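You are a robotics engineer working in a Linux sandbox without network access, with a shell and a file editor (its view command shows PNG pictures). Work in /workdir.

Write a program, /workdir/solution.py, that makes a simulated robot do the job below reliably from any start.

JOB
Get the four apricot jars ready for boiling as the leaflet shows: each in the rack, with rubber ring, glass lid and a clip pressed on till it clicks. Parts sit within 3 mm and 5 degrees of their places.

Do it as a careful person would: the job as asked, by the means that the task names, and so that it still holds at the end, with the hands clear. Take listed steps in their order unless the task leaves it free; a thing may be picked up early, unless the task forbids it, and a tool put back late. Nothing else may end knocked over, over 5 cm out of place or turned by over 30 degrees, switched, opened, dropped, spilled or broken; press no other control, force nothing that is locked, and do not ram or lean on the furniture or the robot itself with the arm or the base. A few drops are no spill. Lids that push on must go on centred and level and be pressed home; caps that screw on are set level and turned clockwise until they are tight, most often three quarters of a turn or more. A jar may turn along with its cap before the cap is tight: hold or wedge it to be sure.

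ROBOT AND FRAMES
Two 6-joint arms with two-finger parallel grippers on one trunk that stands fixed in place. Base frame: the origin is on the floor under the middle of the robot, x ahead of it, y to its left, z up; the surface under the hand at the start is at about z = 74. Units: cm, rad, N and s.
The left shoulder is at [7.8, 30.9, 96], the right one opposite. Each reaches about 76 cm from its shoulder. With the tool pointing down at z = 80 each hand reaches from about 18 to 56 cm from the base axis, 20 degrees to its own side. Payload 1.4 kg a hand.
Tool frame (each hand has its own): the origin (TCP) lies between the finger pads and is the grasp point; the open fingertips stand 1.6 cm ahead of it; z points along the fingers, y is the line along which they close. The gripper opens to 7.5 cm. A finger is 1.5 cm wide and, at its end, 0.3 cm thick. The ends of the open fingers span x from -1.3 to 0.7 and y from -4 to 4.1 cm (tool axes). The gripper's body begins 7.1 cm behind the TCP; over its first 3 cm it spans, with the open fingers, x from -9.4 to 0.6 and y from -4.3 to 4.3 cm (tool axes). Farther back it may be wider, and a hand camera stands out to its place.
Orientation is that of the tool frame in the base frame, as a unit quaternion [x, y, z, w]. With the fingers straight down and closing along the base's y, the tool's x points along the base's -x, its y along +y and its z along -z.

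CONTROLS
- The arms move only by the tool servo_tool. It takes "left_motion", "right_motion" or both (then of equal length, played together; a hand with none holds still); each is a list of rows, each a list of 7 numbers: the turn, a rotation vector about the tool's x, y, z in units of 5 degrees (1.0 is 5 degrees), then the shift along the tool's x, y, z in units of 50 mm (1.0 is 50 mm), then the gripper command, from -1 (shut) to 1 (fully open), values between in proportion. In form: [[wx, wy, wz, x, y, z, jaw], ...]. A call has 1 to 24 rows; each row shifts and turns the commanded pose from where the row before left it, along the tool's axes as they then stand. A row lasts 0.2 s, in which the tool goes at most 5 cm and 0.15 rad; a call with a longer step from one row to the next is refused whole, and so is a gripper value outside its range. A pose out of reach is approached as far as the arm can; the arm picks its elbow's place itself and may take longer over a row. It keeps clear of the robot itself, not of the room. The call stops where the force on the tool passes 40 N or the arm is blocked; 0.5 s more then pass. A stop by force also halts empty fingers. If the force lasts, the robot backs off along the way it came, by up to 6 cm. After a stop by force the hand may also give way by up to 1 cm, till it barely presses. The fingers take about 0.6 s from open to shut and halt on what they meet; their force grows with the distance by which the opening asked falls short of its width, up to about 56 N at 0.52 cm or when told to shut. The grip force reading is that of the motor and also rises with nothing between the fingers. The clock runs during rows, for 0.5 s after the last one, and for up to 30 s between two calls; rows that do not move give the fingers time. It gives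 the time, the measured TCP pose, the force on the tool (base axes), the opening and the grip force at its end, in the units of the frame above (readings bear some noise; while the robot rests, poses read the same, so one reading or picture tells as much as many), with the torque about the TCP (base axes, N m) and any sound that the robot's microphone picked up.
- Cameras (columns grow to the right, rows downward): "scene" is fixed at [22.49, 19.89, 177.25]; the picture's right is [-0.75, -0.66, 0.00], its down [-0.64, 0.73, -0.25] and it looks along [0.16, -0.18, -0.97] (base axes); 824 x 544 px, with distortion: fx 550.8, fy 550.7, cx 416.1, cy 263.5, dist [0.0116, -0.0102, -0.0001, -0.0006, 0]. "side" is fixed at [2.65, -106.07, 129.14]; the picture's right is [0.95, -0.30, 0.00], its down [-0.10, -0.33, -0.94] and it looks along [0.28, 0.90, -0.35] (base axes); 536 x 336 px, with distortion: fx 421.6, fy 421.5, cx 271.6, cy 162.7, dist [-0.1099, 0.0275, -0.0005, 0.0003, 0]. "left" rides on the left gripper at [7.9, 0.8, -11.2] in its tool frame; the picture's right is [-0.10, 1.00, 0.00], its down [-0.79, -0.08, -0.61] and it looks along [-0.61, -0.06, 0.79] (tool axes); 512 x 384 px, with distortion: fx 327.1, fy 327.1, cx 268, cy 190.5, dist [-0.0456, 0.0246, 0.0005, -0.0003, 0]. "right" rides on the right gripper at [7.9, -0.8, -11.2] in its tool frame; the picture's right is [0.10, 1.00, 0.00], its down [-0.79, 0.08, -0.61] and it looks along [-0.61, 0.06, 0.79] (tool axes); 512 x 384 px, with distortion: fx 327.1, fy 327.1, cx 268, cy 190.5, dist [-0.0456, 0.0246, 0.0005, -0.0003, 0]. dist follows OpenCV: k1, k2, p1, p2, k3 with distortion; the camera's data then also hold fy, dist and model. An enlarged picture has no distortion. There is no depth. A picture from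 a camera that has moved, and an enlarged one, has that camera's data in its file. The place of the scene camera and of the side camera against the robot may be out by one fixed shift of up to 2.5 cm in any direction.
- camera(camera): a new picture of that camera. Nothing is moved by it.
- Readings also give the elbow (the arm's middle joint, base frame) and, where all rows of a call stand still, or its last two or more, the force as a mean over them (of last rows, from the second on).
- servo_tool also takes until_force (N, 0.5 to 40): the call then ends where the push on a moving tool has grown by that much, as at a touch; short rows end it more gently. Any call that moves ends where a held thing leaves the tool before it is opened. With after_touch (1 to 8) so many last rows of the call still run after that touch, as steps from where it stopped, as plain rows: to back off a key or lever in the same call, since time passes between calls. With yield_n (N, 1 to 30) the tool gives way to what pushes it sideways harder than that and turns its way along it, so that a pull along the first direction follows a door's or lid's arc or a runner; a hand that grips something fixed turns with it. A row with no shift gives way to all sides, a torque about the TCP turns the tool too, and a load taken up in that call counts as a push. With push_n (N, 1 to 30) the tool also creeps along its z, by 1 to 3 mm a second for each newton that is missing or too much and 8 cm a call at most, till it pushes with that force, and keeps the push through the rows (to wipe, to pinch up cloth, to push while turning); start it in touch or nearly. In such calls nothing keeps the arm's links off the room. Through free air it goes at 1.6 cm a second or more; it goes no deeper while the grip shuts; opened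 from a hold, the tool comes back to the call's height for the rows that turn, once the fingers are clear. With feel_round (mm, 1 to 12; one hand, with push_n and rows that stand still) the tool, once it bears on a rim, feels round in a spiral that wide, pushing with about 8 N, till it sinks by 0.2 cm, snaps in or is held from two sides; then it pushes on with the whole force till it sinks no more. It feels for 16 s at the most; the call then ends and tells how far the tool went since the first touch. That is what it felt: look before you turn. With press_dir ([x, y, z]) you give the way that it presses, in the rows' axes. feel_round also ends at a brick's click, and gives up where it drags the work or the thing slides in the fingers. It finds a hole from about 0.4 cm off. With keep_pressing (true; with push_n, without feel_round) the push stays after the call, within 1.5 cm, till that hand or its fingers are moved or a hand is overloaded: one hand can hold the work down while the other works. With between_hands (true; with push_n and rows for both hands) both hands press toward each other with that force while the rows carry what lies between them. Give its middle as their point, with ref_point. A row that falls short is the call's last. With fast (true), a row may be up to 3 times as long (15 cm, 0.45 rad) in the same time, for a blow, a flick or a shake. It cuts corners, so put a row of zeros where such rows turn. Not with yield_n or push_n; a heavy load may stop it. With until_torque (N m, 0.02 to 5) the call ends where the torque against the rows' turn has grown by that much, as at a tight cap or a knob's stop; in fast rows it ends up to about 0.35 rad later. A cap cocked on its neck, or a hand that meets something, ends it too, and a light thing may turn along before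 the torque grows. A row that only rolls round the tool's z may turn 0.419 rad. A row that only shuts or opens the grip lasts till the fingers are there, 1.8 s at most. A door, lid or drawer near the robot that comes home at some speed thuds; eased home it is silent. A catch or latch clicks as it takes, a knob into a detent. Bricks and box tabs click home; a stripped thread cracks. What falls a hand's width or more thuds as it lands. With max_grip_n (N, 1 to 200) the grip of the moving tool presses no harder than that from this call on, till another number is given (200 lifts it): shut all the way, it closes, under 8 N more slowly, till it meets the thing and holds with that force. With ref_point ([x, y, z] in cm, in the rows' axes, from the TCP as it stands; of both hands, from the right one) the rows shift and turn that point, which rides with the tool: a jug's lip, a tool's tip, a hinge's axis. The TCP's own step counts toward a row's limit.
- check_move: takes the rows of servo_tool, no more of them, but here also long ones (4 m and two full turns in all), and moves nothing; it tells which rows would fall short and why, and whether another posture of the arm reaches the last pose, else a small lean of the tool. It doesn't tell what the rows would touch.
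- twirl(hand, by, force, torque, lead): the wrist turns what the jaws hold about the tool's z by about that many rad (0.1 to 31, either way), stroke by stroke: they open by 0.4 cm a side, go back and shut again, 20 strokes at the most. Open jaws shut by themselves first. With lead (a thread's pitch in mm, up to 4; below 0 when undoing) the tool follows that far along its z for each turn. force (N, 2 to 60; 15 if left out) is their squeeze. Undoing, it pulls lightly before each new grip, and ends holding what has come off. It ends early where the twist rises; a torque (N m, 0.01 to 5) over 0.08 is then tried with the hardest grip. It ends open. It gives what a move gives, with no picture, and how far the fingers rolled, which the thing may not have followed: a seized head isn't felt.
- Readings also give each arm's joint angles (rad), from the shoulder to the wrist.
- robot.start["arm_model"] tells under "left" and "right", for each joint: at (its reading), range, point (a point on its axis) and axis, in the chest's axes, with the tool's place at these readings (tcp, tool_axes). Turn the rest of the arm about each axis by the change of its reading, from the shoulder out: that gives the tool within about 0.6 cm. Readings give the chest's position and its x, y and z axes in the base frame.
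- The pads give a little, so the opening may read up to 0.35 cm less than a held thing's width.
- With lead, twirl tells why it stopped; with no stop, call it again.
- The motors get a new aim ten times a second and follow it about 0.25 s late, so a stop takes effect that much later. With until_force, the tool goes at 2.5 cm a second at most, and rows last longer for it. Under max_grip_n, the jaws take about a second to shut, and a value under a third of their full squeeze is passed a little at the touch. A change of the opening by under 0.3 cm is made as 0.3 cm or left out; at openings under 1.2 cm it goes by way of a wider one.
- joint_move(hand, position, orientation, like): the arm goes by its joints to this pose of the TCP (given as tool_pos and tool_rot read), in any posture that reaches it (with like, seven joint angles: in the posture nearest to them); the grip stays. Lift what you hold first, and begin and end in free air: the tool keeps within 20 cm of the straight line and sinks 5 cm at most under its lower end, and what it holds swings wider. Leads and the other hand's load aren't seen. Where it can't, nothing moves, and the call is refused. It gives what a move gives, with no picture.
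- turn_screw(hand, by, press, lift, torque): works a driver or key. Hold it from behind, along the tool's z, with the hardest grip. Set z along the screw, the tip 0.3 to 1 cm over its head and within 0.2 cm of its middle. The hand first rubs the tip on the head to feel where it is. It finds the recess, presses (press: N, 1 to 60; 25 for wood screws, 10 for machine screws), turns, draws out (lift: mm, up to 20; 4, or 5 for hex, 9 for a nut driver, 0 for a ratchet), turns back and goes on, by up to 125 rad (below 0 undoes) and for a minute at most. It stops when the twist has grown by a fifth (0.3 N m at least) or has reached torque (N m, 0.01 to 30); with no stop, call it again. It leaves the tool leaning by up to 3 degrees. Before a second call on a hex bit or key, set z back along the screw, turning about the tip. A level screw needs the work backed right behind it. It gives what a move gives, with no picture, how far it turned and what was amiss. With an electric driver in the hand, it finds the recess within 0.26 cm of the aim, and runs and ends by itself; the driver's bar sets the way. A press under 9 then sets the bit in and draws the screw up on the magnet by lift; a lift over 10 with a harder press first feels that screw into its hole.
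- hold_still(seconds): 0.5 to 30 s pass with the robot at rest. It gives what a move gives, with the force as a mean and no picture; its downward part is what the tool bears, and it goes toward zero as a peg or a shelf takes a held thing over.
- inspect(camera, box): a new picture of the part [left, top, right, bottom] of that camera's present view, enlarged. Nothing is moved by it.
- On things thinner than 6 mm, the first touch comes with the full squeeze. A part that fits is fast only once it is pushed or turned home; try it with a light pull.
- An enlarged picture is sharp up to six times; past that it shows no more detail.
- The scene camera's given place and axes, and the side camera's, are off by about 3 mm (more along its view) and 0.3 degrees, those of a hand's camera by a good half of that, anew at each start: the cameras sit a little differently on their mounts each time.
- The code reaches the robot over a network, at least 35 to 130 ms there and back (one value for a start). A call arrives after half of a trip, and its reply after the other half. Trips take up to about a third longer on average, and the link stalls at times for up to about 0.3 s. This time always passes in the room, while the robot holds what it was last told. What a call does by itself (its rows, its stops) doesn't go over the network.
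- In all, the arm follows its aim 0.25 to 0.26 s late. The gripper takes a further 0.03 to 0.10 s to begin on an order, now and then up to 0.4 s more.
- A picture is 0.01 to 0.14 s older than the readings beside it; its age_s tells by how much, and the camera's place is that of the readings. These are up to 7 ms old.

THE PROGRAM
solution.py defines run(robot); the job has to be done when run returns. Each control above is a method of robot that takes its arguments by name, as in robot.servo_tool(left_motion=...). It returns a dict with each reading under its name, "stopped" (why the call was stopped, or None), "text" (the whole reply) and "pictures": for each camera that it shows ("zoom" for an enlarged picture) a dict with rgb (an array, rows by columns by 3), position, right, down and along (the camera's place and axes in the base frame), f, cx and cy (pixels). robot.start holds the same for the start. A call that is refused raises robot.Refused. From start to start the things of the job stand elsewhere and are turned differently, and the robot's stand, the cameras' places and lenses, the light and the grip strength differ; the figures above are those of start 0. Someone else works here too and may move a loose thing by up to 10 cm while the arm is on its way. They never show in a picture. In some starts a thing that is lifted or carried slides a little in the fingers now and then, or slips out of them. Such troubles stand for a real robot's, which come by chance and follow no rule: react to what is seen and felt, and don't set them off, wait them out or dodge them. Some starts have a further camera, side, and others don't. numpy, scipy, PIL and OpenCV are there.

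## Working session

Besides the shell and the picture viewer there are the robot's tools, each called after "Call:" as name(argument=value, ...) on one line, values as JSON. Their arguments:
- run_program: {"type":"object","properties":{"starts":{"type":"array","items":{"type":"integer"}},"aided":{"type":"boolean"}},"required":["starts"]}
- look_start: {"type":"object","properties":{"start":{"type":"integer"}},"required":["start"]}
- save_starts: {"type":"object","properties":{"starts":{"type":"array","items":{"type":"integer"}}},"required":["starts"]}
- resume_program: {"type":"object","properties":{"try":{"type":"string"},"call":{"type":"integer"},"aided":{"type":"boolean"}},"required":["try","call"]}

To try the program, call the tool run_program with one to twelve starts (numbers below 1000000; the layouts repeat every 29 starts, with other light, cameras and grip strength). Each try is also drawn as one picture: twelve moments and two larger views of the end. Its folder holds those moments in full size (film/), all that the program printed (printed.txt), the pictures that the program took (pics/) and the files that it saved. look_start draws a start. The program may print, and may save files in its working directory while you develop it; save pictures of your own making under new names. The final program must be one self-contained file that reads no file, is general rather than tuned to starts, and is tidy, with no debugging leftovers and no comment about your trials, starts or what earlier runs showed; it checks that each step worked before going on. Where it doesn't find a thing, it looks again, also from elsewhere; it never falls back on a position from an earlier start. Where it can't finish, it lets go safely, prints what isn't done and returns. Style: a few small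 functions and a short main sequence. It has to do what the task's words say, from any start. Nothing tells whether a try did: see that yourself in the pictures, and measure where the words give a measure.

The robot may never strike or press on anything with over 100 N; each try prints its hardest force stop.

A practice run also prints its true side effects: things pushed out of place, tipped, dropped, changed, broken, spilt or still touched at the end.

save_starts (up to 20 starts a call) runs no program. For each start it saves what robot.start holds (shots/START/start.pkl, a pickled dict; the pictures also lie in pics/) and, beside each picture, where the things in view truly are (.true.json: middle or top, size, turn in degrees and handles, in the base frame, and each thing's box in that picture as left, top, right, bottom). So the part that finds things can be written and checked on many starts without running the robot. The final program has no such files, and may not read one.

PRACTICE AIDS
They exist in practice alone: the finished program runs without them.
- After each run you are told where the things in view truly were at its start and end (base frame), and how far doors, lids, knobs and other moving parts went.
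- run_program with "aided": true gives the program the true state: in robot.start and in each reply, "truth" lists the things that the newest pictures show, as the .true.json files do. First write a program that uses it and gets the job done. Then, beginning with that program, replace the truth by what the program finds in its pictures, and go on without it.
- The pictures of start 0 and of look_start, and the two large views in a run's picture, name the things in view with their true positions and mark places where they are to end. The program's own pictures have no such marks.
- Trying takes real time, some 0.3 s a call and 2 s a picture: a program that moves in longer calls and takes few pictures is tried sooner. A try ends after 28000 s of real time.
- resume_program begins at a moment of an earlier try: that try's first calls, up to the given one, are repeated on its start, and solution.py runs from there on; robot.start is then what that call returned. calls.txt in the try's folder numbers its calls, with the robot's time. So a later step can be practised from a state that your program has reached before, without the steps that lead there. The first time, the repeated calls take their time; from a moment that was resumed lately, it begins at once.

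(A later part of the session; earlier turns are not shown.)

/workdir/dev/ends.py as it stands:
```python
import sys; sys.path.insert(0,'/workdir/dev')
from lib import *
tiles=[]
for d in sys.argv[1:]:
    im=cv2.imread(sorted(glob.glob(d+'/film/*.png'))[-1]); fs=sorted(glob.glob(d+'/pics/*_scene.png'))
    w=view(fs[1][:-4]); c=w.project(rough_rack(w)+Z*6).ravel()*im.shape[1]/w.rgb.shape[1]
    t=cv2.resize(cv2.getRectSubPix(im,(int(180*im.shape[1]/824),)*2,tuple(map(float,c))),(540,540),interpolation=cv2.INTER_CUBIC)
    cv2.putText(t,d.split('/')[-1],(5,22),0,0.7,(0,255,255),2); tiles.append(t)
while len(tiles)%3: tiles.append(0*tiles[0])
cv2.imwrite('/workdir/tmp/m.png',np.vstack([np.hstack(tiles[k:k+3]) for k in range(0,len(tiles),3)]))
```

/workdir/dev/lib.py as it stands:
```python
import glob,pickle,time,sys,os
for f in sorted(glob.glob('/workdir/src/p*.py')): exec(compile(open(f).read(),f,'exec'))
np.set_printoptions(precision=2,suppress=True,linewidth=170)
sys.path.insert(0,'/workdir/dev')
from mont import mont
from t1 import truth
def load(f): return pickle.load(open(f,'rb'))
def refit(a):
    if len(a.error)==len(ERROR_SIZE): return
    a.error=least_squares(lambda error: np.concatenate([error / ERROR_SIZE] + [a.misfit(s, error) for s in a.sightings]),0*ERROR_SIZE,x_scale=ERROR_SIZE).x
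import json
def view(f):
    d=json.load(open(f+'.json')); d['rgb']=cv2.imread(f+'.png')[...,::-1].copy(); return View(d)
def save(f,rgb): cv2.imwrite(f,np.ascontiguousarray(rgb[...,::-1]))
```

View /workdir/tmp/m.png

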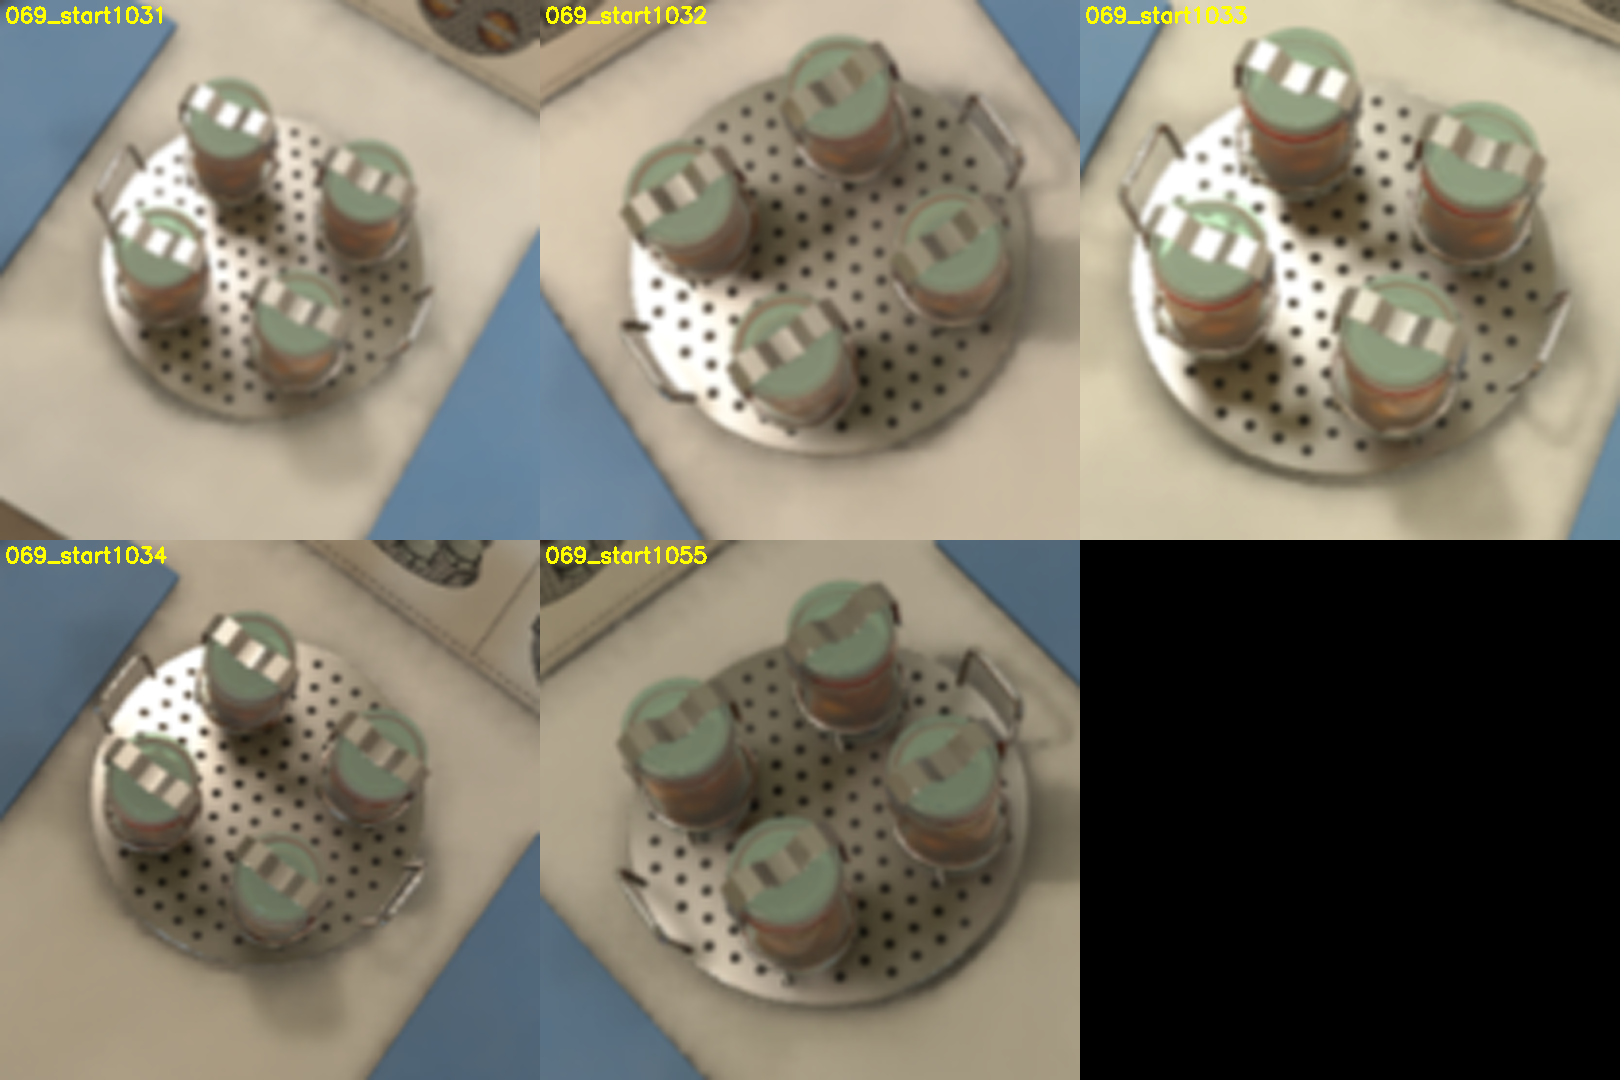

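Call:
run_program(starts=[1035,1036,1037,1038,1039])

```text
start 1035: the program ran to its end; ended at 1244 s after 786 calls; force stops 0; side effects: none; picture: runs/070_start1035/film.png
truly, at the start (base frame, cm): boiling rack middle [48.5, 13.1, 76.4], turned -8.0 degrees; apricot jar middle [26.6, 35.8, 79.0], turned 164.0 degrees; rubber ring middle [28.4, 44.4, 75.9], turned -93.0 degrees; glass lid middle [28.5, -0.9, 75.3], turned -86.0 degrees; apricot jar middle [35.7, 34.2, 79.0], turned -93.0 degrees; rubber ring middle [36.2, 44.0, 75.9], turned -93.0 degrees; glass lid middle [36.6, -5.5, 75.4], turned -90.0 degrees; apricot jar middle [43.5, 33.8, 79.0], turned -93.0 degrees; rubber ring middle [44.0, 43.6, 75.9], turned -93.0 degrees; glass lid middle [44.4, -5.5, 75.4], turned -90.0 degrees; apricot jar middle [69.1, 42.6, 78.2], turned -21.0 degrees; rubber ring middle [51.8, 43.2, 75.9], turned -93.0 degrees; glass lid middle [53.3, -12.8, 75.4], turned 162.0 degrees; spring clip middle [41.9, -13.0, 75.6], turned 95.0 degrees; spring clip middle [33.1, -15.9, 75.6], turned -59.0 degrees; spring clip middle [44.9, -22.4, 75.3], turned 153.0 degrees
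truly, at the end (base frame, cm): boiling rack middle [48.5, 13.1, 76.4], turned -7.0 degrees; apricot jar middle [43.0, 8.8, 79.1], turned 49.0 degrees; rubber ring middle [44.3, 18.8, 82.5], turned 172.0 degrees; glass lid middle [43.0, 8.9, 83.3], turned -22.0 degrees; apricot jar middle [52.8, 7.5, 79.1], turned -124.0 degrees; rubber ring middle [43.0, 8.8, 82.5], turned -131.0 degrees; glass lid middle [52.8, 7.5, 83.3], turned -68.0 degrees; apricot jar middle [54.2, 17.5, 79.1], turned -110.0 degrees; rubber ring middle [54.2, 17.5, 82.5], turned -136.0 degrees; glass lid middle [54.2, 17.6, 83.3], turned -126.0 degrees; apricot jar middle [44.2, 18.8, 79.1], turned -53.0 degrees; rubber ring middle [52.8, 7.5, 82.5], turned -132.0 degrees; glass lid middle [44.2, 18.9, 83.3], turned -180.0 degrees; spring clip middle [43.0, 8.8, 83.2], turned 175.0 degrees; spring clip middle [52.8, 7.5, 83.2], turned 173.0 degrees; spring clip middle [54.2, 17.5, 83.2], turned 172.0 degrees
a clip is not where it was seen
All four jars are ready for boiling.

start 1036: the program ran to its end; ended at 1058 s after 723 calls; force stops 0; side effects: none; picture: runs/070_start1036/film.png
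truly, at the start (base frame, cm): boiling rack middle [52.7, 20.6, 76.4], turned -90.0 degrees; apricot jar middle [36.5, 39.9, 79.0], turned 113.0 degrees; rubber ring middle [38.8, 48.5, 75.9], turned -90.0 degrees; glass lid middle [37.3, -1.5, 75.4], turned -117.0 degrees; apricot jar middle [46.9, 40.4, 79.0], turned -98.0 degrees; rubber ring middle [46.6, 48.5, 75.9], turned -90.0 degrees; glass lid middle [46.6, -0.5, 75.4], turned -90.0 degrees; apricot jar middle [54.4, 38.7, 79.0], turned -90.0 degrees; rubber ring middle [54.4, 48.5, 75.9], turned -90.0 degrees; glass lid middle [54.9, 1.7, 75.4], turned -14.0 degrees; apricot jar middle [70.6, 46.1, 78.2], turned 76.0 degrees; rubber ring middle [62.2, 48.5, 75.9], turned -90.0 degrees; glass lid middle [65.2, 2.6, 75.2], turned 5.0 degrees; spring clip middle [36.9, -14.6, 75.6], turned -81.0 degrees; spring clip middle [45.0, -8.9, 75.6], turned -104.0 degrees; spring clip middle [67.5, -15.9, 75.2], turned -125.0 degrees
truly, at the end (base frame, cm): boiling rack middle [52.7, 20.6, 76.4], turned -90.0 degrees; apricot jar middle [57.6, 25.7, 79.1], turned 95.0 degrees; rubber ring middle [47.7, 15.7, 82.5], turned -124.0 degrees; glass lid middle [57.6, 15.8, 83.3], turned -85.0 degrees; apricot jar middle [57.6, 15.8, 79.1], turned -131.0 degrees; rubber ring middle [57.7, 25.7, 82.5], turned -111.0 degrees; glass lid middle [57.6, 25.8, 83.3], turned -49.0 degrees; apricot jar middle [47.6, 15.8, 79.1], turned -105.0 degrees; rubber ring middle [57.7, 15.8, 82.5], turned -122.0 degrees; glass lid middle [47.6, 15.8, 83.3], turned -6.0 degrees; apricot jar middle [47.7, 25.8, 79.1], turned 59.0 degrees; rubber ring middle [47.7, 25.8, 82.5], turned -101.0 degrees; glass lid middle [47.6, 25.8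, 83.3], turned 4.0 degrees; spring clip middle [47.6, 15.8, 83.2], turned -90.0 degrees; spring clip middle [57.6, 15.8, 83.2], turned -91.0 degrees; spring clip middle [67.5, -15.9, 75.2], turned -125.0 degrees
the right hand has no clear way
the right hand has no clear way
the right hand has no clear way
the right hand has no clear way
the right hand has no clear way
the right hand has no clear way
the right hand has no clear way
the right hand has no clear way
the right hand has no clear way
the right hand has no clear way
the right hand has no clear way
the right hand has no clear way
Not done: clip in holder 4

start 1037: the program ran to its end; ended at 1098 s after 751 calls; force stops 0; side effects: none; picture: runs/070_start1037/film.png
truly, at the start (base frame, cm): boiling rack middle [40.9, 15.0, 76.4], turned -88.0 degrees; apricot jar middle [28.8, 33.7, 79.0], turned -90.0 degrees; rubber ring middle [28.8, 43.5, 75.9], turned -90.0 degrees; glass lid middle [25.8, -10.4, 75.4], turned 175.0 degrees; apricot jar middle [36.6, 33.7, 79.0], turned -90.0 degrees; rubber ring middle [36.6, 43.5, 75.9], turned -90.0 degrees; glass lid middle [36.6, -5.5, 75.4], turned -90.0 degrees; apricot jar middle [44.4, 33.7, 79.0], turned -90.0 degrees; rubber ring middle [44.4, 43.5, 75.9], turned -90.0 degrees; glass lid middle [44.9, -3.5, 75.4], turned -57.0 degrees; apricot jar middle [54.5, 33.5, 79.0], turned 29.0 degrees; rubber ring middle [52.2, 43.5, 75.9], turned -90.0 degrees; glass lid middle [57.5, -12.8, 75.1], turned 149.0 degrees; spring clip middle [41.9, -12.8, 75.6], turned -20.0 degrees; spring clip middle [33.8, -23.5, 75.2], turned -73.0 degrees; spring clip middle [26.7, -23.9, 74.8], turned -165.0 degrees
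truly, at the end (base frame, cm): boiling rack middle [40.9, 15.0, 76.4], turned -88.0 degrees; apricot jar middle [35.7, 19.9, 79.1], turned -161.0 degrees; rubber ring middle [35.7, 19.9, 82.5], turned 168.0 degrees; glass lid middle [45.6, 20.2, 83.3], turned -102.0 degrees; apricot jar middle [45.7, 20.1, 79.1], turned -119.0 degrees; rubber ring middle [36.2, 9.9, 82.5], turned -139.0 degrees; glass lid middle [46.1, 10.3, 83.3], turned -73.0 degrees; apricot jar middle [36.2, 9.9, 79.1], turned -131.0 degrees; rubber ring middle [45.7, 20.1, 82.5], turned -115.0 degrees; glass lid middle [36.1, 9.9, 83.3], turned -104.0 degrees; apricot jar middle [46.2, 10.2, 79.1], turned 17.0 degrees; rubber ring middle [46.3, 10.2, 82.5], turned -135.0 degrees; glass lid middle [35.7, 19.8, 83.3], turned -159.0 degrees; spring clip middle [35.7, 19.9, 83.2], turned -87.0 degrees; spring clip middle [45.7, 20.1, 83.2], turned -88.0 degrees; spring clip middle [36.2, 9.9, 83.2], turned -88.0 degrees
All four jars are ready for boiling.

start 1038: the program ran to its end; ended at 1238 s after 824 calls; force stops 0; side effects: none; picture: runs/070_start1038/film.png
truly, at the start (base frame, cm): boiling rack middle [40.0, 19.0, 76.4], turned -90.0 degrees; apricot jar middle [23.8, 38.7, 79.0], turned -90.0 degrees; rubber ring middle [23.8, 48.5, 75.9], turned -90.0 degrees; glass lid middle [23.6, 0.6, 75.4], turned -88.0 degrees; apricot jar middle [31.6, 38.7, 79.0], turned -90.0 degrees; rubber ring middle [31.6, 48.5, 75.9], turned -90.0 degrees; glass lid middle [31.4, 0.8, 75.4], turned -88.0 degrees; apricot jar middle [39.4, 38.7, 79.0], turned -90.0 degrees; rubber ring middle [39.4, 48.5, 75.9], turned -90.0 degrees; glass lid middle [39.2, 1.0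, 75.4], turned -88.0 degrees; apricot jar middle [47.6, 40.2, 79.0], turned 7.0 degrees; rubber ring middle [47.2, 48.5, 75.9], turned -90.0 degrees; glass lid middle [54.0, 1.1, 74.6], turned 118.0 degrees; spring clip middle [19.0, -7.4, 75.4], turned -132.0 degrees; spring clip middle [30.5, -12.3, 75.6], turned 162.0 degrees; spring clip middle [40.1, -8.0, 75.6], turned -149.0 degrees
truly, at the end (base frame, cm): boiling rack middle [40.0, 19.0, 76.4], turned -90.0 degrees; apricot jar middle [35.1, 24.0, 79.1], turned -88.0 degrees; rubber ring middle [35.2, 24.0, 82.5], turned 154.0 degrees; glass lid middle [35.1, 24.0, 83.3], turned -14.0 degrees; apricot jar middle [45.1, 14.1, 79.1], turned -121.0 degrees; rubber ring middle [34.9, 14.0, 82.5], turned -125.0 degrees; glass lid middle [45.0, 14.2, 83.3], turned -51.0 degrees; apricot jar middle [45.1, 24.1, 79.1], turned -105.0 degrees; rubber ring middle [45.1, 24.1, 82.5], turned -118.0 degrees; glass lid middle [45.2, 24.1, 83.3], turned -73.0 degrees; apricot jar middle [34.9, 14.0, 79.1], turned -29.0 degrees; rubber ring middle [45.1, 14.1, 82.5], turned -125.0 degrees; glass lid middle [34.8, 14.0, 83.3], turned 96.0 degrees; spring clip middle [35.1, 24.0, 83.2], turned -90.0 degrees; spring clip middle [34.9, 14.0, 83.2], turned -89.0 degrees; spring clip middle [45.1, 14.1, 83.2], turned -90.0 degrees
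the seat for a lid is not where it was
the left hand was held up on its way
All four jars are ready for boiling.

start 1039: the program ran to its end; ended at 1293 s after 883 calls; force stops 0; side effects: none; picture: runs/070_start1039/film.png
truly, at the start (base frame, cm): boiling rack middle [41.9, 14.5, 76.4], turned 173.0 degrees; apricot jar middle [23.8, 33.7, 79.0], turned -90.0 degrees; rubber ring middle [23.8, 43.5, 75.9], turned -90.0 degrees; glass lid middle [23.7, -3.5, 75.4], turned 82.0 degrees; apricot jar middle [31.6, 33.7, 79.0], turned -90.0 degrees; rubber ring middle [31.6, 43.5, 75.9], turned -90.0 degrees; glass lid middle [31.6, -5.5, 75.4], turned -90.0 degrees; apricot jar middle [39.4, 33.7, 79.0], turned -90.0 degrees; rubber ring middle [39.4, 43.5, 75.9], turned -90.0 degrees; glass lid middle [39.4, -5.5, 75.4], turned -90.0 degrees; apricot jar middle [47.2, 33.7, 79.0], turned -90.0 degrees; rubber ring middle [47.2, 43.5, 75.9], turned -90.0 degrees; glass lid middle [53.2, -7.1, 75.1], turned 114.0 degrees; spring clip middle [41.6, -24.1, 74.8], turned 158.0 degrees; spring clip middle [35.4, -13.0, 75.6], turned 26.0 degrees; spring clip middle [28.1, -24.4, 74.8], turned -139.0 degrees
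truly, at the end (base frame, cm): boiling rack middle [42.0, 14.5, 76.4], turned 172.0 degrees; apricot jar middle [37.7, 20.2, 79.1], turned -164.0 degrees; rubber ring middle [37.7, 20.2, 82.5], turned 157.0 degrees; glass lid middle [37.7, 20.2, 83.3], turned 60.0 degrees; apricot jar middle [36.4, 10.3, 79.1], turned 176.0 degrees; rubber ring middle [36.5, 10.3, 82.5], turned -140.0 degrees; glass lid middle [47.8, 18.9, 83.3], turned -47.0 degrees; apricot jar middle [46.3, 9.0, 79.1], turned -119.0 degrees; rubber ring middle [47.7, 18.7, 82.5], turned -101.0 degrees; glass lid middle [46.3, 9.0, 83.3], turned -64.0 degrees; apricot jar middle [47.7, 18.8, 79.1], turned -114.0 degrees; rubber ring middle [46.3, 9.0, 82.5], turned -129.0 degrees; glass lid middle [36.5, 10.4, 83.3], turned 108.0 degrees; spring clip middle [46.3, 9.0, 83.2], turned 172.0 degrees; spring clip middle [37.7, 20.2, 83.2], turned 172.0 degrees; spring clip middle [47.7, 18.8, 83.2], turned 172.0 degrees
All four jars are ready for boiling.
```

```bash
cd /workdir && ls runs | tail -15 && cmp solution.py tmp/solution_069.py && echo same && dev/py dev/ends.py runs/070_* ; cat runs/070_start1036/printed.txt | tail -50
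```

```text
068_start1026
068_start1027
068_start1028
068_start1029
068_start1030
069_start1031
069_start1032
069_start1033
069_start1034
069_start1055
070_start1035
070_start1036
070_start1037
070_start1038
070_start1039
same
the right hand has no clear way
the right hand has no clear way
the right hand has no clear way
the right hand has no clear way
the right hand has no clear way
the right hand has no clear way
the right hand has no clear way
the right hand has no clear way
the right hand has no clear way
the right hand has no clear way
the right hand has no clear way
the right hand has no clear way
Not done: clip in holder 4
```

```bash
cd /workdir && ls -la tmp/m.png && cat dev/ends.py && ls runs/070_start1036 runs/070_start1036/pics | head -60
```

```text
-rw-r--r-- 1 agent agent 1332880 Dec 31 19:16 tmp/m.png
import sys; sys.path.insert(0,'/workdir/dev')
from lib import *
tiles=[]
for d in sys.argv[1:]:
    im=cv2.imread(sorted(glob.glob(d+'/film/*.png'))[-1]); fs=sorted(glob.glob(d+'/pics/*_scene.png'))
    w=view(fs[1][:-4]); c=w.project(rough_rack(w)+Z*6).ravel()*im.shape[1]/w.rgb.shape[1]
    t=cv2.resize(cv2.getRectSubPix(im,(int(180*im.shape[1]/824),)*2,tuple(map(float,c))),(540,540),interpolation=cv2.INTER_CUBIC)
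    cv2.putText(t,d.split('/')[-1],(5,22),0,0.7,(0,255,255),2); tiles.append(t)
while len(tiles)%3: tiles.append(0*tiles[0])
cv2.imwrite('/workdir/tmp/m.png',np.vstack([np.hstack(tiles[k:k+3]) for k in range(0,len(tiles),3)]))
runs/070_start1036:
calls.txt
film
film.png
pics
printed.txt
solution.py

runs/070_start1036/pics:
000_left.json
000_left.png
000_right.json
000_right.png
000_scene.json
000_scene.png
000_side.json
000_side.png
009_scene.json
009_scene.png
010_zoom.json
010_zoom.png
011_scene.json
011_scene.png
012_zoom.json
012_zoom.png
013_zoom.json
013_zoom.png
014_zoom.json
014_zoom.png
015_zoom.json
015_zoom.png
016_zoom.json
016_zoom.png
017_zoom.json
017_zoom.png
018_zoom.json
018_zoom.png
019_zoom.json
019_zoom.png
020_zoom.json
020_zoom.png
021_zoom.json
021_zoom.png
023_zoom.json
023_zoom.png
024_zoom.json
024_zoom.png
025_zoom.json
025_zoom.png
026_zoom.json
026_zoom.png
027_zoom.json
027_zoom.png
028_zoom.json
028_zoom.png
031_zoom.json
031_zoom.png
035_zoom.json
035_zoom.png
039_zoom.json
```

View /workdir/tmp/m.png

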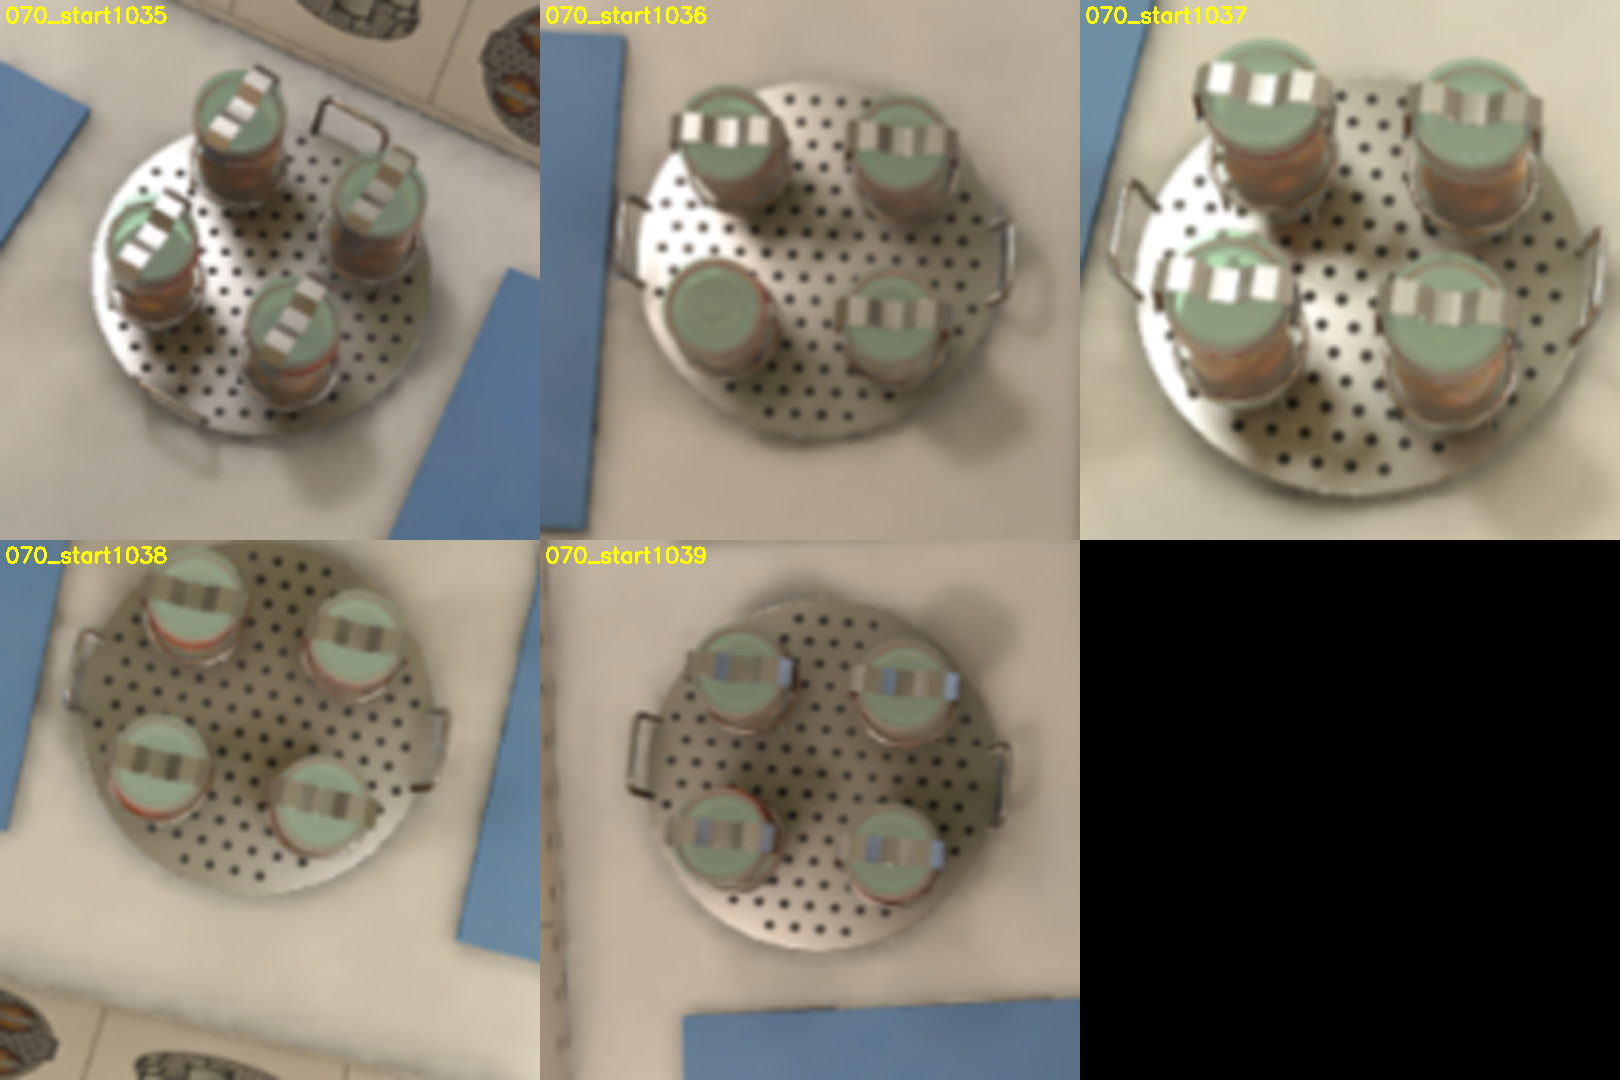

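View /workdir/runs/070_start1036/film.png

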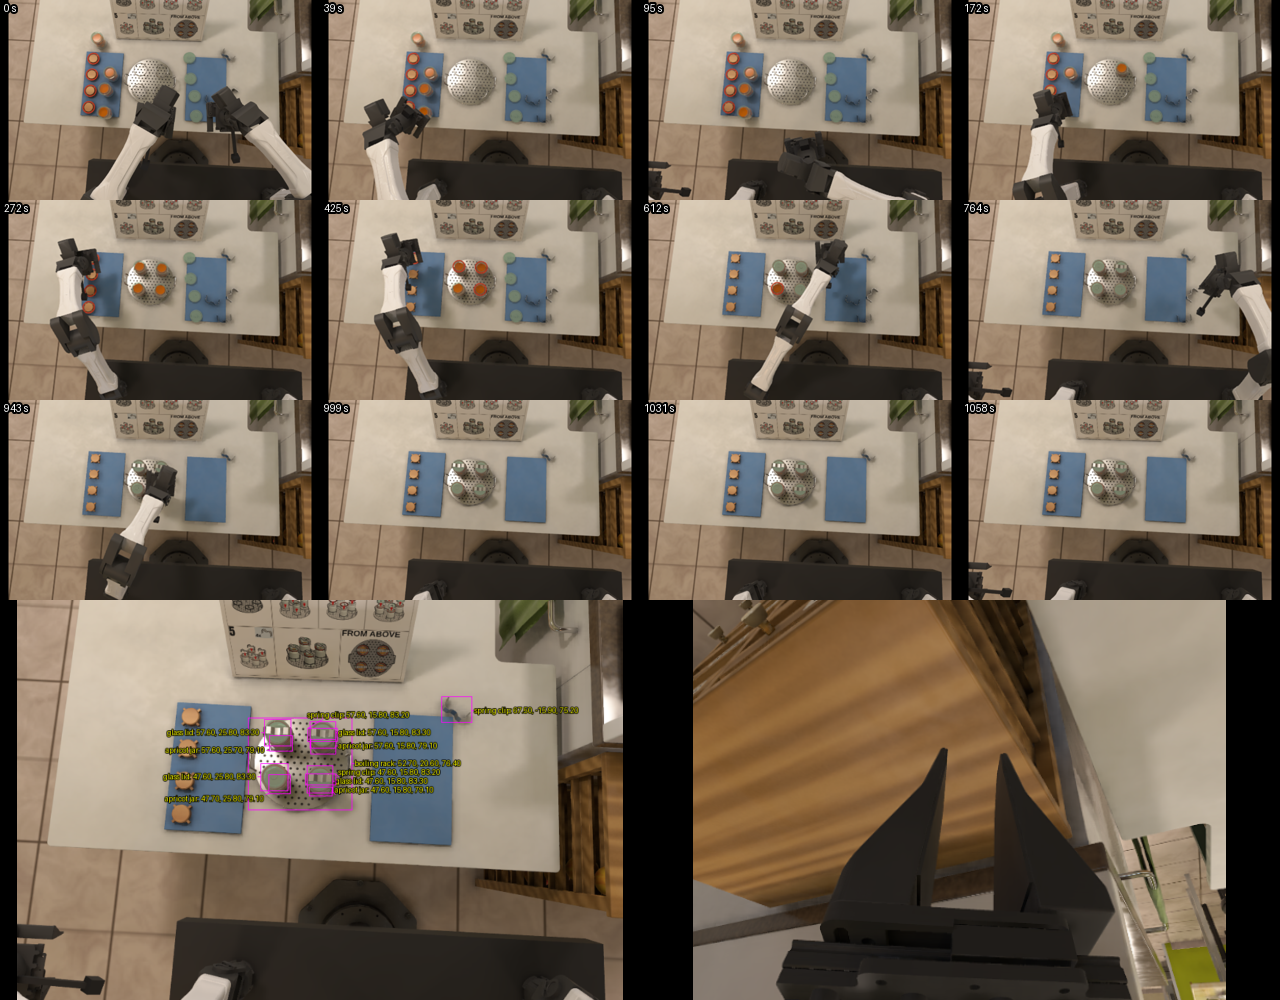

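```bash
cd /workdir && grep -n "no clear way" solution.py && grep -n "^def \|^class \|    def " solution.py | sed -n 1,200p && tail -40 runs/070_start1036/calls.txt | cut -c1-200; cat tmp/r26.py
```

```text
1445:        raise Trouble("the %s hand has no clear way" % arm.side)
25:class Trouble(Exception):
31:def pose(R=np.eye(3), p=(0, 0, 0)):
37:def shift(p):
41:def rot(vector):
45:def turn(vector):
49:def rotvec(T):
53:def apply(T, points):
57:def unit(v):
61:def wrap(angle, period=2 * np.pi):
65:def heading(v):
69:def between(A, B, t):
74:def step_to_zero(errors, count):
81:def aim(yaw, lean, p=(0, 0, 0)):
88:class View:
91:    def __init__(self, picture, T=None, white=(0, 0, 0)):
99:    def project(self, points):
110:    def rays(self, pixels):
114:    def at_height(self, pixels, z):
118:    def inside(self, pixels, border=0):
122:    def scale(self, point):
126:    def box(self, points):
133:    def plan(self, frame, half, density):
151:def dark_dots(view, frame, half, density=20, roundness=0.95):
166:def nearest_knot(points):
172:def grow_lattice(dots, seed):
189:def match_holes(view, rack, trust):
208:def camera_from_holes(view, rack, holes, pixels):
212:    def errors(x):
219:def rough_rack(view):
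233:def fit_rack(view, middle):
274:def forward(u, base):
284:def inverse(T, base):
301:def bending(u, slack):
308:class Arm:
311:    def __init__(self, robot, side):
326:    def take(self, reply):
336:    def steady(self, expected, spread):
338:        def errors(change):
345:    def shoulder(self, error):
348:    def model(self, u, slack, error):
353:    def T(self):
356:    def solve(self, T, margin=0.0):
365:    def misfit(self, sighting, error):
370:    def learn(self, camera, weight):
377:        def errors(error):
383:    def look(self, points=None):
391:    def sees(self, T, points, border):
400:    def line(self, start, goal, speed):
420:    def send(self, poses, **options):
441:    def levers(self, u, point):
446:    def led(self, u, way):
455:    def follow(self, path):
474:    def path(self, goals, speed=3.5):
484:    def go(self, *goals, speed=3.5):
487:    def bend(self, start, T, point, joints):
493:            def gap(change):
501:    def above(self, T, point, height):
509:    def skew(self, T, point):
513:    def stroke(self, T, point=(0, 0, 0), speed=1.0):
520:    def trim(self, T, point=(0, 0, 0), within=0.07, tries=4):
527:    def bear(self, start, point, forces):
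538:    def miss(self, T, point=(0, 0, 0)):
541:    def jaws(self, width, force=200, rows=1):
546:    def resync(self):
558:def circle(radius, z, count=48):
563:def polyline(corners, step):
573:def filled(box, step):
614:class Thing:
615:    def __init__(self, kind, T, score=0.0, colour=1.0):
620:    def points(self):
624:    def middle(self):
628:    def foot(self):
632:    def tilt(self):
636:def lying(thing):
640:def overturned(thing):
645:def clash(thing, other):
653:def clearance(T, opening, obstacles):
691:def ramp(value, low, high):
695:def tint(rgb, kind, white):
710:def edges(rgb):
723:def arc(eye, radius, z, side, face, rule=np.logical_or):
729:def flanks(eye, radius, low, high):
737:def outline(kind, eye):
744:def marks(view, kind, T):
762:def features(view, kind, blur):
777:def fit(view, kind, T, spread, axes=np.eye(3), blurs=(0.12, 0.07, 0.035)):
782:    def poses(x):
786:    def rate(x, points, terms, blur):
809:def rests(kind):
818:def resting(kind, R, spot):
823:def likeliest_of(things):
827:def search(view, kind, guesses, within, spread, keep=8):
851:def rides_high(view, lid):
860:def glass_beyond(view, jar, way):
871:def right_way_round(view, jar):
889:def table_map(view, z):
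893:def to_cells(points):
897:def from_cell(cell, z):
901:def disc(radius):
905:def blank(image, points, radii):
911:def white_of(view, rack):
918:def blue_patches(rgb, white):
927:def find_mats(view):
933:def find_leaflet(view, rack):
947:def fence(mats):
954:def table_top(rgb, white):
967:def hints(view, kind):
976:def likeliest(view, kind, hint, known, doubted):
987:class SceneCamera:
990:    def __init__(self, robot):
993:    def look(self, points=None):
1003:class Room:
1006:    def __init__(self, robot):
1012:    def floor(self, points):
1020:    def obstacles(self, *but):
1025:    def stack(self, holder):
1028:    def due(self, holder):
1032:    def beneath(self, point):
1036:    def loose(self, kind):
1039:    def missing(self, kind):
1042:    def seat(self, kind, holder):
1047:    def settle(self, thing, holder):
1052:    def doubt(self, holder):
1058:    def believes(self, thing):
1064:    def find_rack(self):
1083:    def identify(self, camera, kinds, spot):
1093:    def find(self, camera, wide, kinds, tries):
1103:    def scan(self, camera, wide, tries):
1112:    def survey(self):
1148:def grip_at(frame, pad, opening, force, widths):
1152:def clip_by_legs(frame):
1156:def lid_by_rim(frame):
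1160:def pinches(strip, flattest):
1167:def threaded(room, thing):
1172:def grips(room, thing, handover=False):
1197:def astride(grip):
1202:def ease(room, arm, T, opening, obstacles):
1218:def best(options, rate):
1223:def best_goal(room, arm, thing, held, opening, goals):
1229:def plan_move(room, arm, thing, goals):
1233:    def rate(grip):
1254:def best_move(room, moves):
1258:def turned(T, kind):
1263:def plan_direct(room, thing, holder):
1271:def free_spots(room, thing, near):
1286:def stagings(room, thing, spot):
1305:def settled(kind, T):
1315:def plan_detour(room, thing, holder):
1331:def plan(room, kind, holder):
1343:def plan_nudge(room, thing):
1355:def plan_take(room, holder):
1373:def plan_meeting(room, grip):
1377:    def rate(T):
1393:def raised(arm, T, height):
1403:def leeway(arm, T, obstacles):
1409:def straight_ways(arm, goal):
1417:def roundabout_ways(arm, goal):
1428:def travel(room, arm, goal):
1435:    def rate(path):
1458:def park(room, arm):
1466:def find_fingers(arm):
1473:def outlooks(room, arm, spot):
1484:def overview(arm, options, spot):
1490:def sight_rack(room, arm, trust):
1500:def calibrate(room, arm):
1521:def look_around(room):
1545:def close_up(arm, kind, T):
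1549:def locate(arm, kind, T, within=1.5, others=()):
1564:def expect(arm, thing, within):
1571:def vantage(room, arm, hover, points, share):
1575:    def rate(T):
1583:def sink(arm, T, point, height):
1594:def lower(arm, T, point, gate, short=0.6):
1604:def rise(arm, height, point=(0, 0, 0)):
1609:def sits(thing, seat, play):
1615:def found_seated(room, thing):
1623:def approach(room, arm, thing, T, pad):
1636:def shove(arm):
1643:def straighten(room, thing, holder):
1663:def open_gap(arm, ring, grip):
1673:def take_hold(room, arm, thing, grip):
1689:def pick(room, arm, thing, grip):
1711:def draw_nearer(room, thing):
1735:def check_load(arm):
1749:def hold_over(room, arm, goal):
1754:def carry(room, arm, goals):
1763:def release(room, arm):
1773:def set_down(room, arm, goals):
1780:def hand_over(room, holder):
1804:def true_seat(room, arm, kind, holder):
1824:def press(arm):
1837:def slip_over(arm, T):
1849:def snap_on(room, arm, holder, goal):
1868:def seat_load(room, arm, holder):
1883:def install(room, arm, holder):
1898:def advance(room, kind, holder):
1918:def clear_hand(room, arm):
1932:def clear_hands(room):
1940:def put_aside(room, arm):
1959:def open_steps(room):
684 1007.3 s camera
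685 1007.6 s inspect
686 1007.8 s inspect
687 1010.9 s servo_tool
688 1011.7 s servo_tool
689 1015.0 s servo_tool
690 1015.1 s camera
691 1015.4 s inspect
692 1015.6 s inspect
693 1018.7 s servo_tool
694 1019.5 s servo_tool
695 1022.9 s servo_tool
696 1023.0 s camera
697 1023.2 s inspect
698 1023.5 s inspect
699 1026.6 s servo_tool
700 1027.4 s servo_tool
701 1030.7 s servo_tool
702 1030.8 s camera
703 1031.0 s inspect
704 1031.2 s inspect
705 1034.3 s servo_tool
706 1035.1 s servo_tool
707 1038.4 s servo_tool
708 1038.5 s camera
709 1038.7 s inspect
710 1038.9 s inspect
711 1042.1 s servo_tool
712 1042.8 s servo_tool
713 1046.3 s servo_tool
714 1046.4 s camera
715 1046.6 s inspect
716 1046.9 s inspect
717 1050.0 s servo_tool
718 1050.8 s servo_tool
719 1054.2 s servo_tool
720 1054.2 s camera
721 1054.6 s inspect
722 1054.9 s inspect
723 1058.0 s servo_tool
import sys; sys.path.insert(0,'/workdir/dev')
from lib import *
D='runs/068_start1026/pics/'
class Rob: pass
rb=Rob(); rb.start=load('shots/11/start.pkl'); r=Room(rb)
import glob
fs=sorted(glob.glob(D+'0[01]*_*.png')); print([f.split('/')[-1] for f in fs][:14])
sc=[f[:-4] for f in fs if 'scene' in f][1:]; zs=[f[:-4] for f in fs if 'zoom' in f]
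w=view(sc[0]); mid=rough_rack(w); rack=fit_rack(view(zs[0]),mid)
lift=PLATE-rack[2,3]; white=white_of(w,rack); r.rack=shift(Z*lift)@rack
def V(f):
    v=view(f); v.T=shift(Z*lift)@v.given; v.white=white; return v
w=V(sc[1]); r.mats=find_mats(w); r.fixtures=np.r_[find_leaflet(w,r.rack),fence(r.mats)]
off=np.r_[r.rack[:2,3]-(51.2,9.5),0]; print('off',off,'lift',lift,'leaflet foot',r.fixtures[0],r.fixtures[24]); print(r.mats)
for h in range(4):
    for k in KINDS[:3+(h<3)]:
        t=Thing(k,np.eye(4)); r.things.append(t); r.settle(t,h)
out=[]
for n in (779,784,789,794):
    v=V(D+'%d_zoom'%n); spot=np.array([63.5,-21,74])+off
    th=search(v,'clip',[resting('clip',R,spot) for R in rests('clip')],2.5,ON_THE_TOP)
    print(n,th.score,th.middle-off,th.tilt/DEG,th.foot,th.T[:3,:3].ravel()); out.append(th)
for a in (r.left,r.right): a.error[9:12]=off; a.u=a.solve(PARK[a.side])
for o in (r.scene,r.left,r.right): o.robot=None
pickle.dump((r,out),open('tmp/r26.pkl','wb'))
th=out[0]; r.things.append(th); arm=r.right; obs=r.obstacles(th)
for ho in (True,False):
    c=collections.Counter()
    for g in sum(grips(r,th,ho),[]):
        T=th.T@g.T; u=arm.solve(T,-9)
        if u is None: c['far']+=1; continue
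        if arm.solve(T,0.05) is None: c['lim%d'%np.minimum(u-LOWEST,HIGHEST-u).argmin()]+=1; continue
        tips = apply(T, np.concatenate([(FINGER_LOWS + Y * g.opening / 2) * [1, side, 1] for side in (1, -1)]))
        c['ok' if ease(r,arm,T,g.opening,obs)>-np.inf else 'ease']+=1
        print(ho,u,np.round(clearance(T,g.opening,obs),2),round((tips[:,2]-r.floor(tips)).min(),2),ease(r,arm,T,g.opening,obs))
    print(ho,c)
print(plan(r,'clip',3))
```

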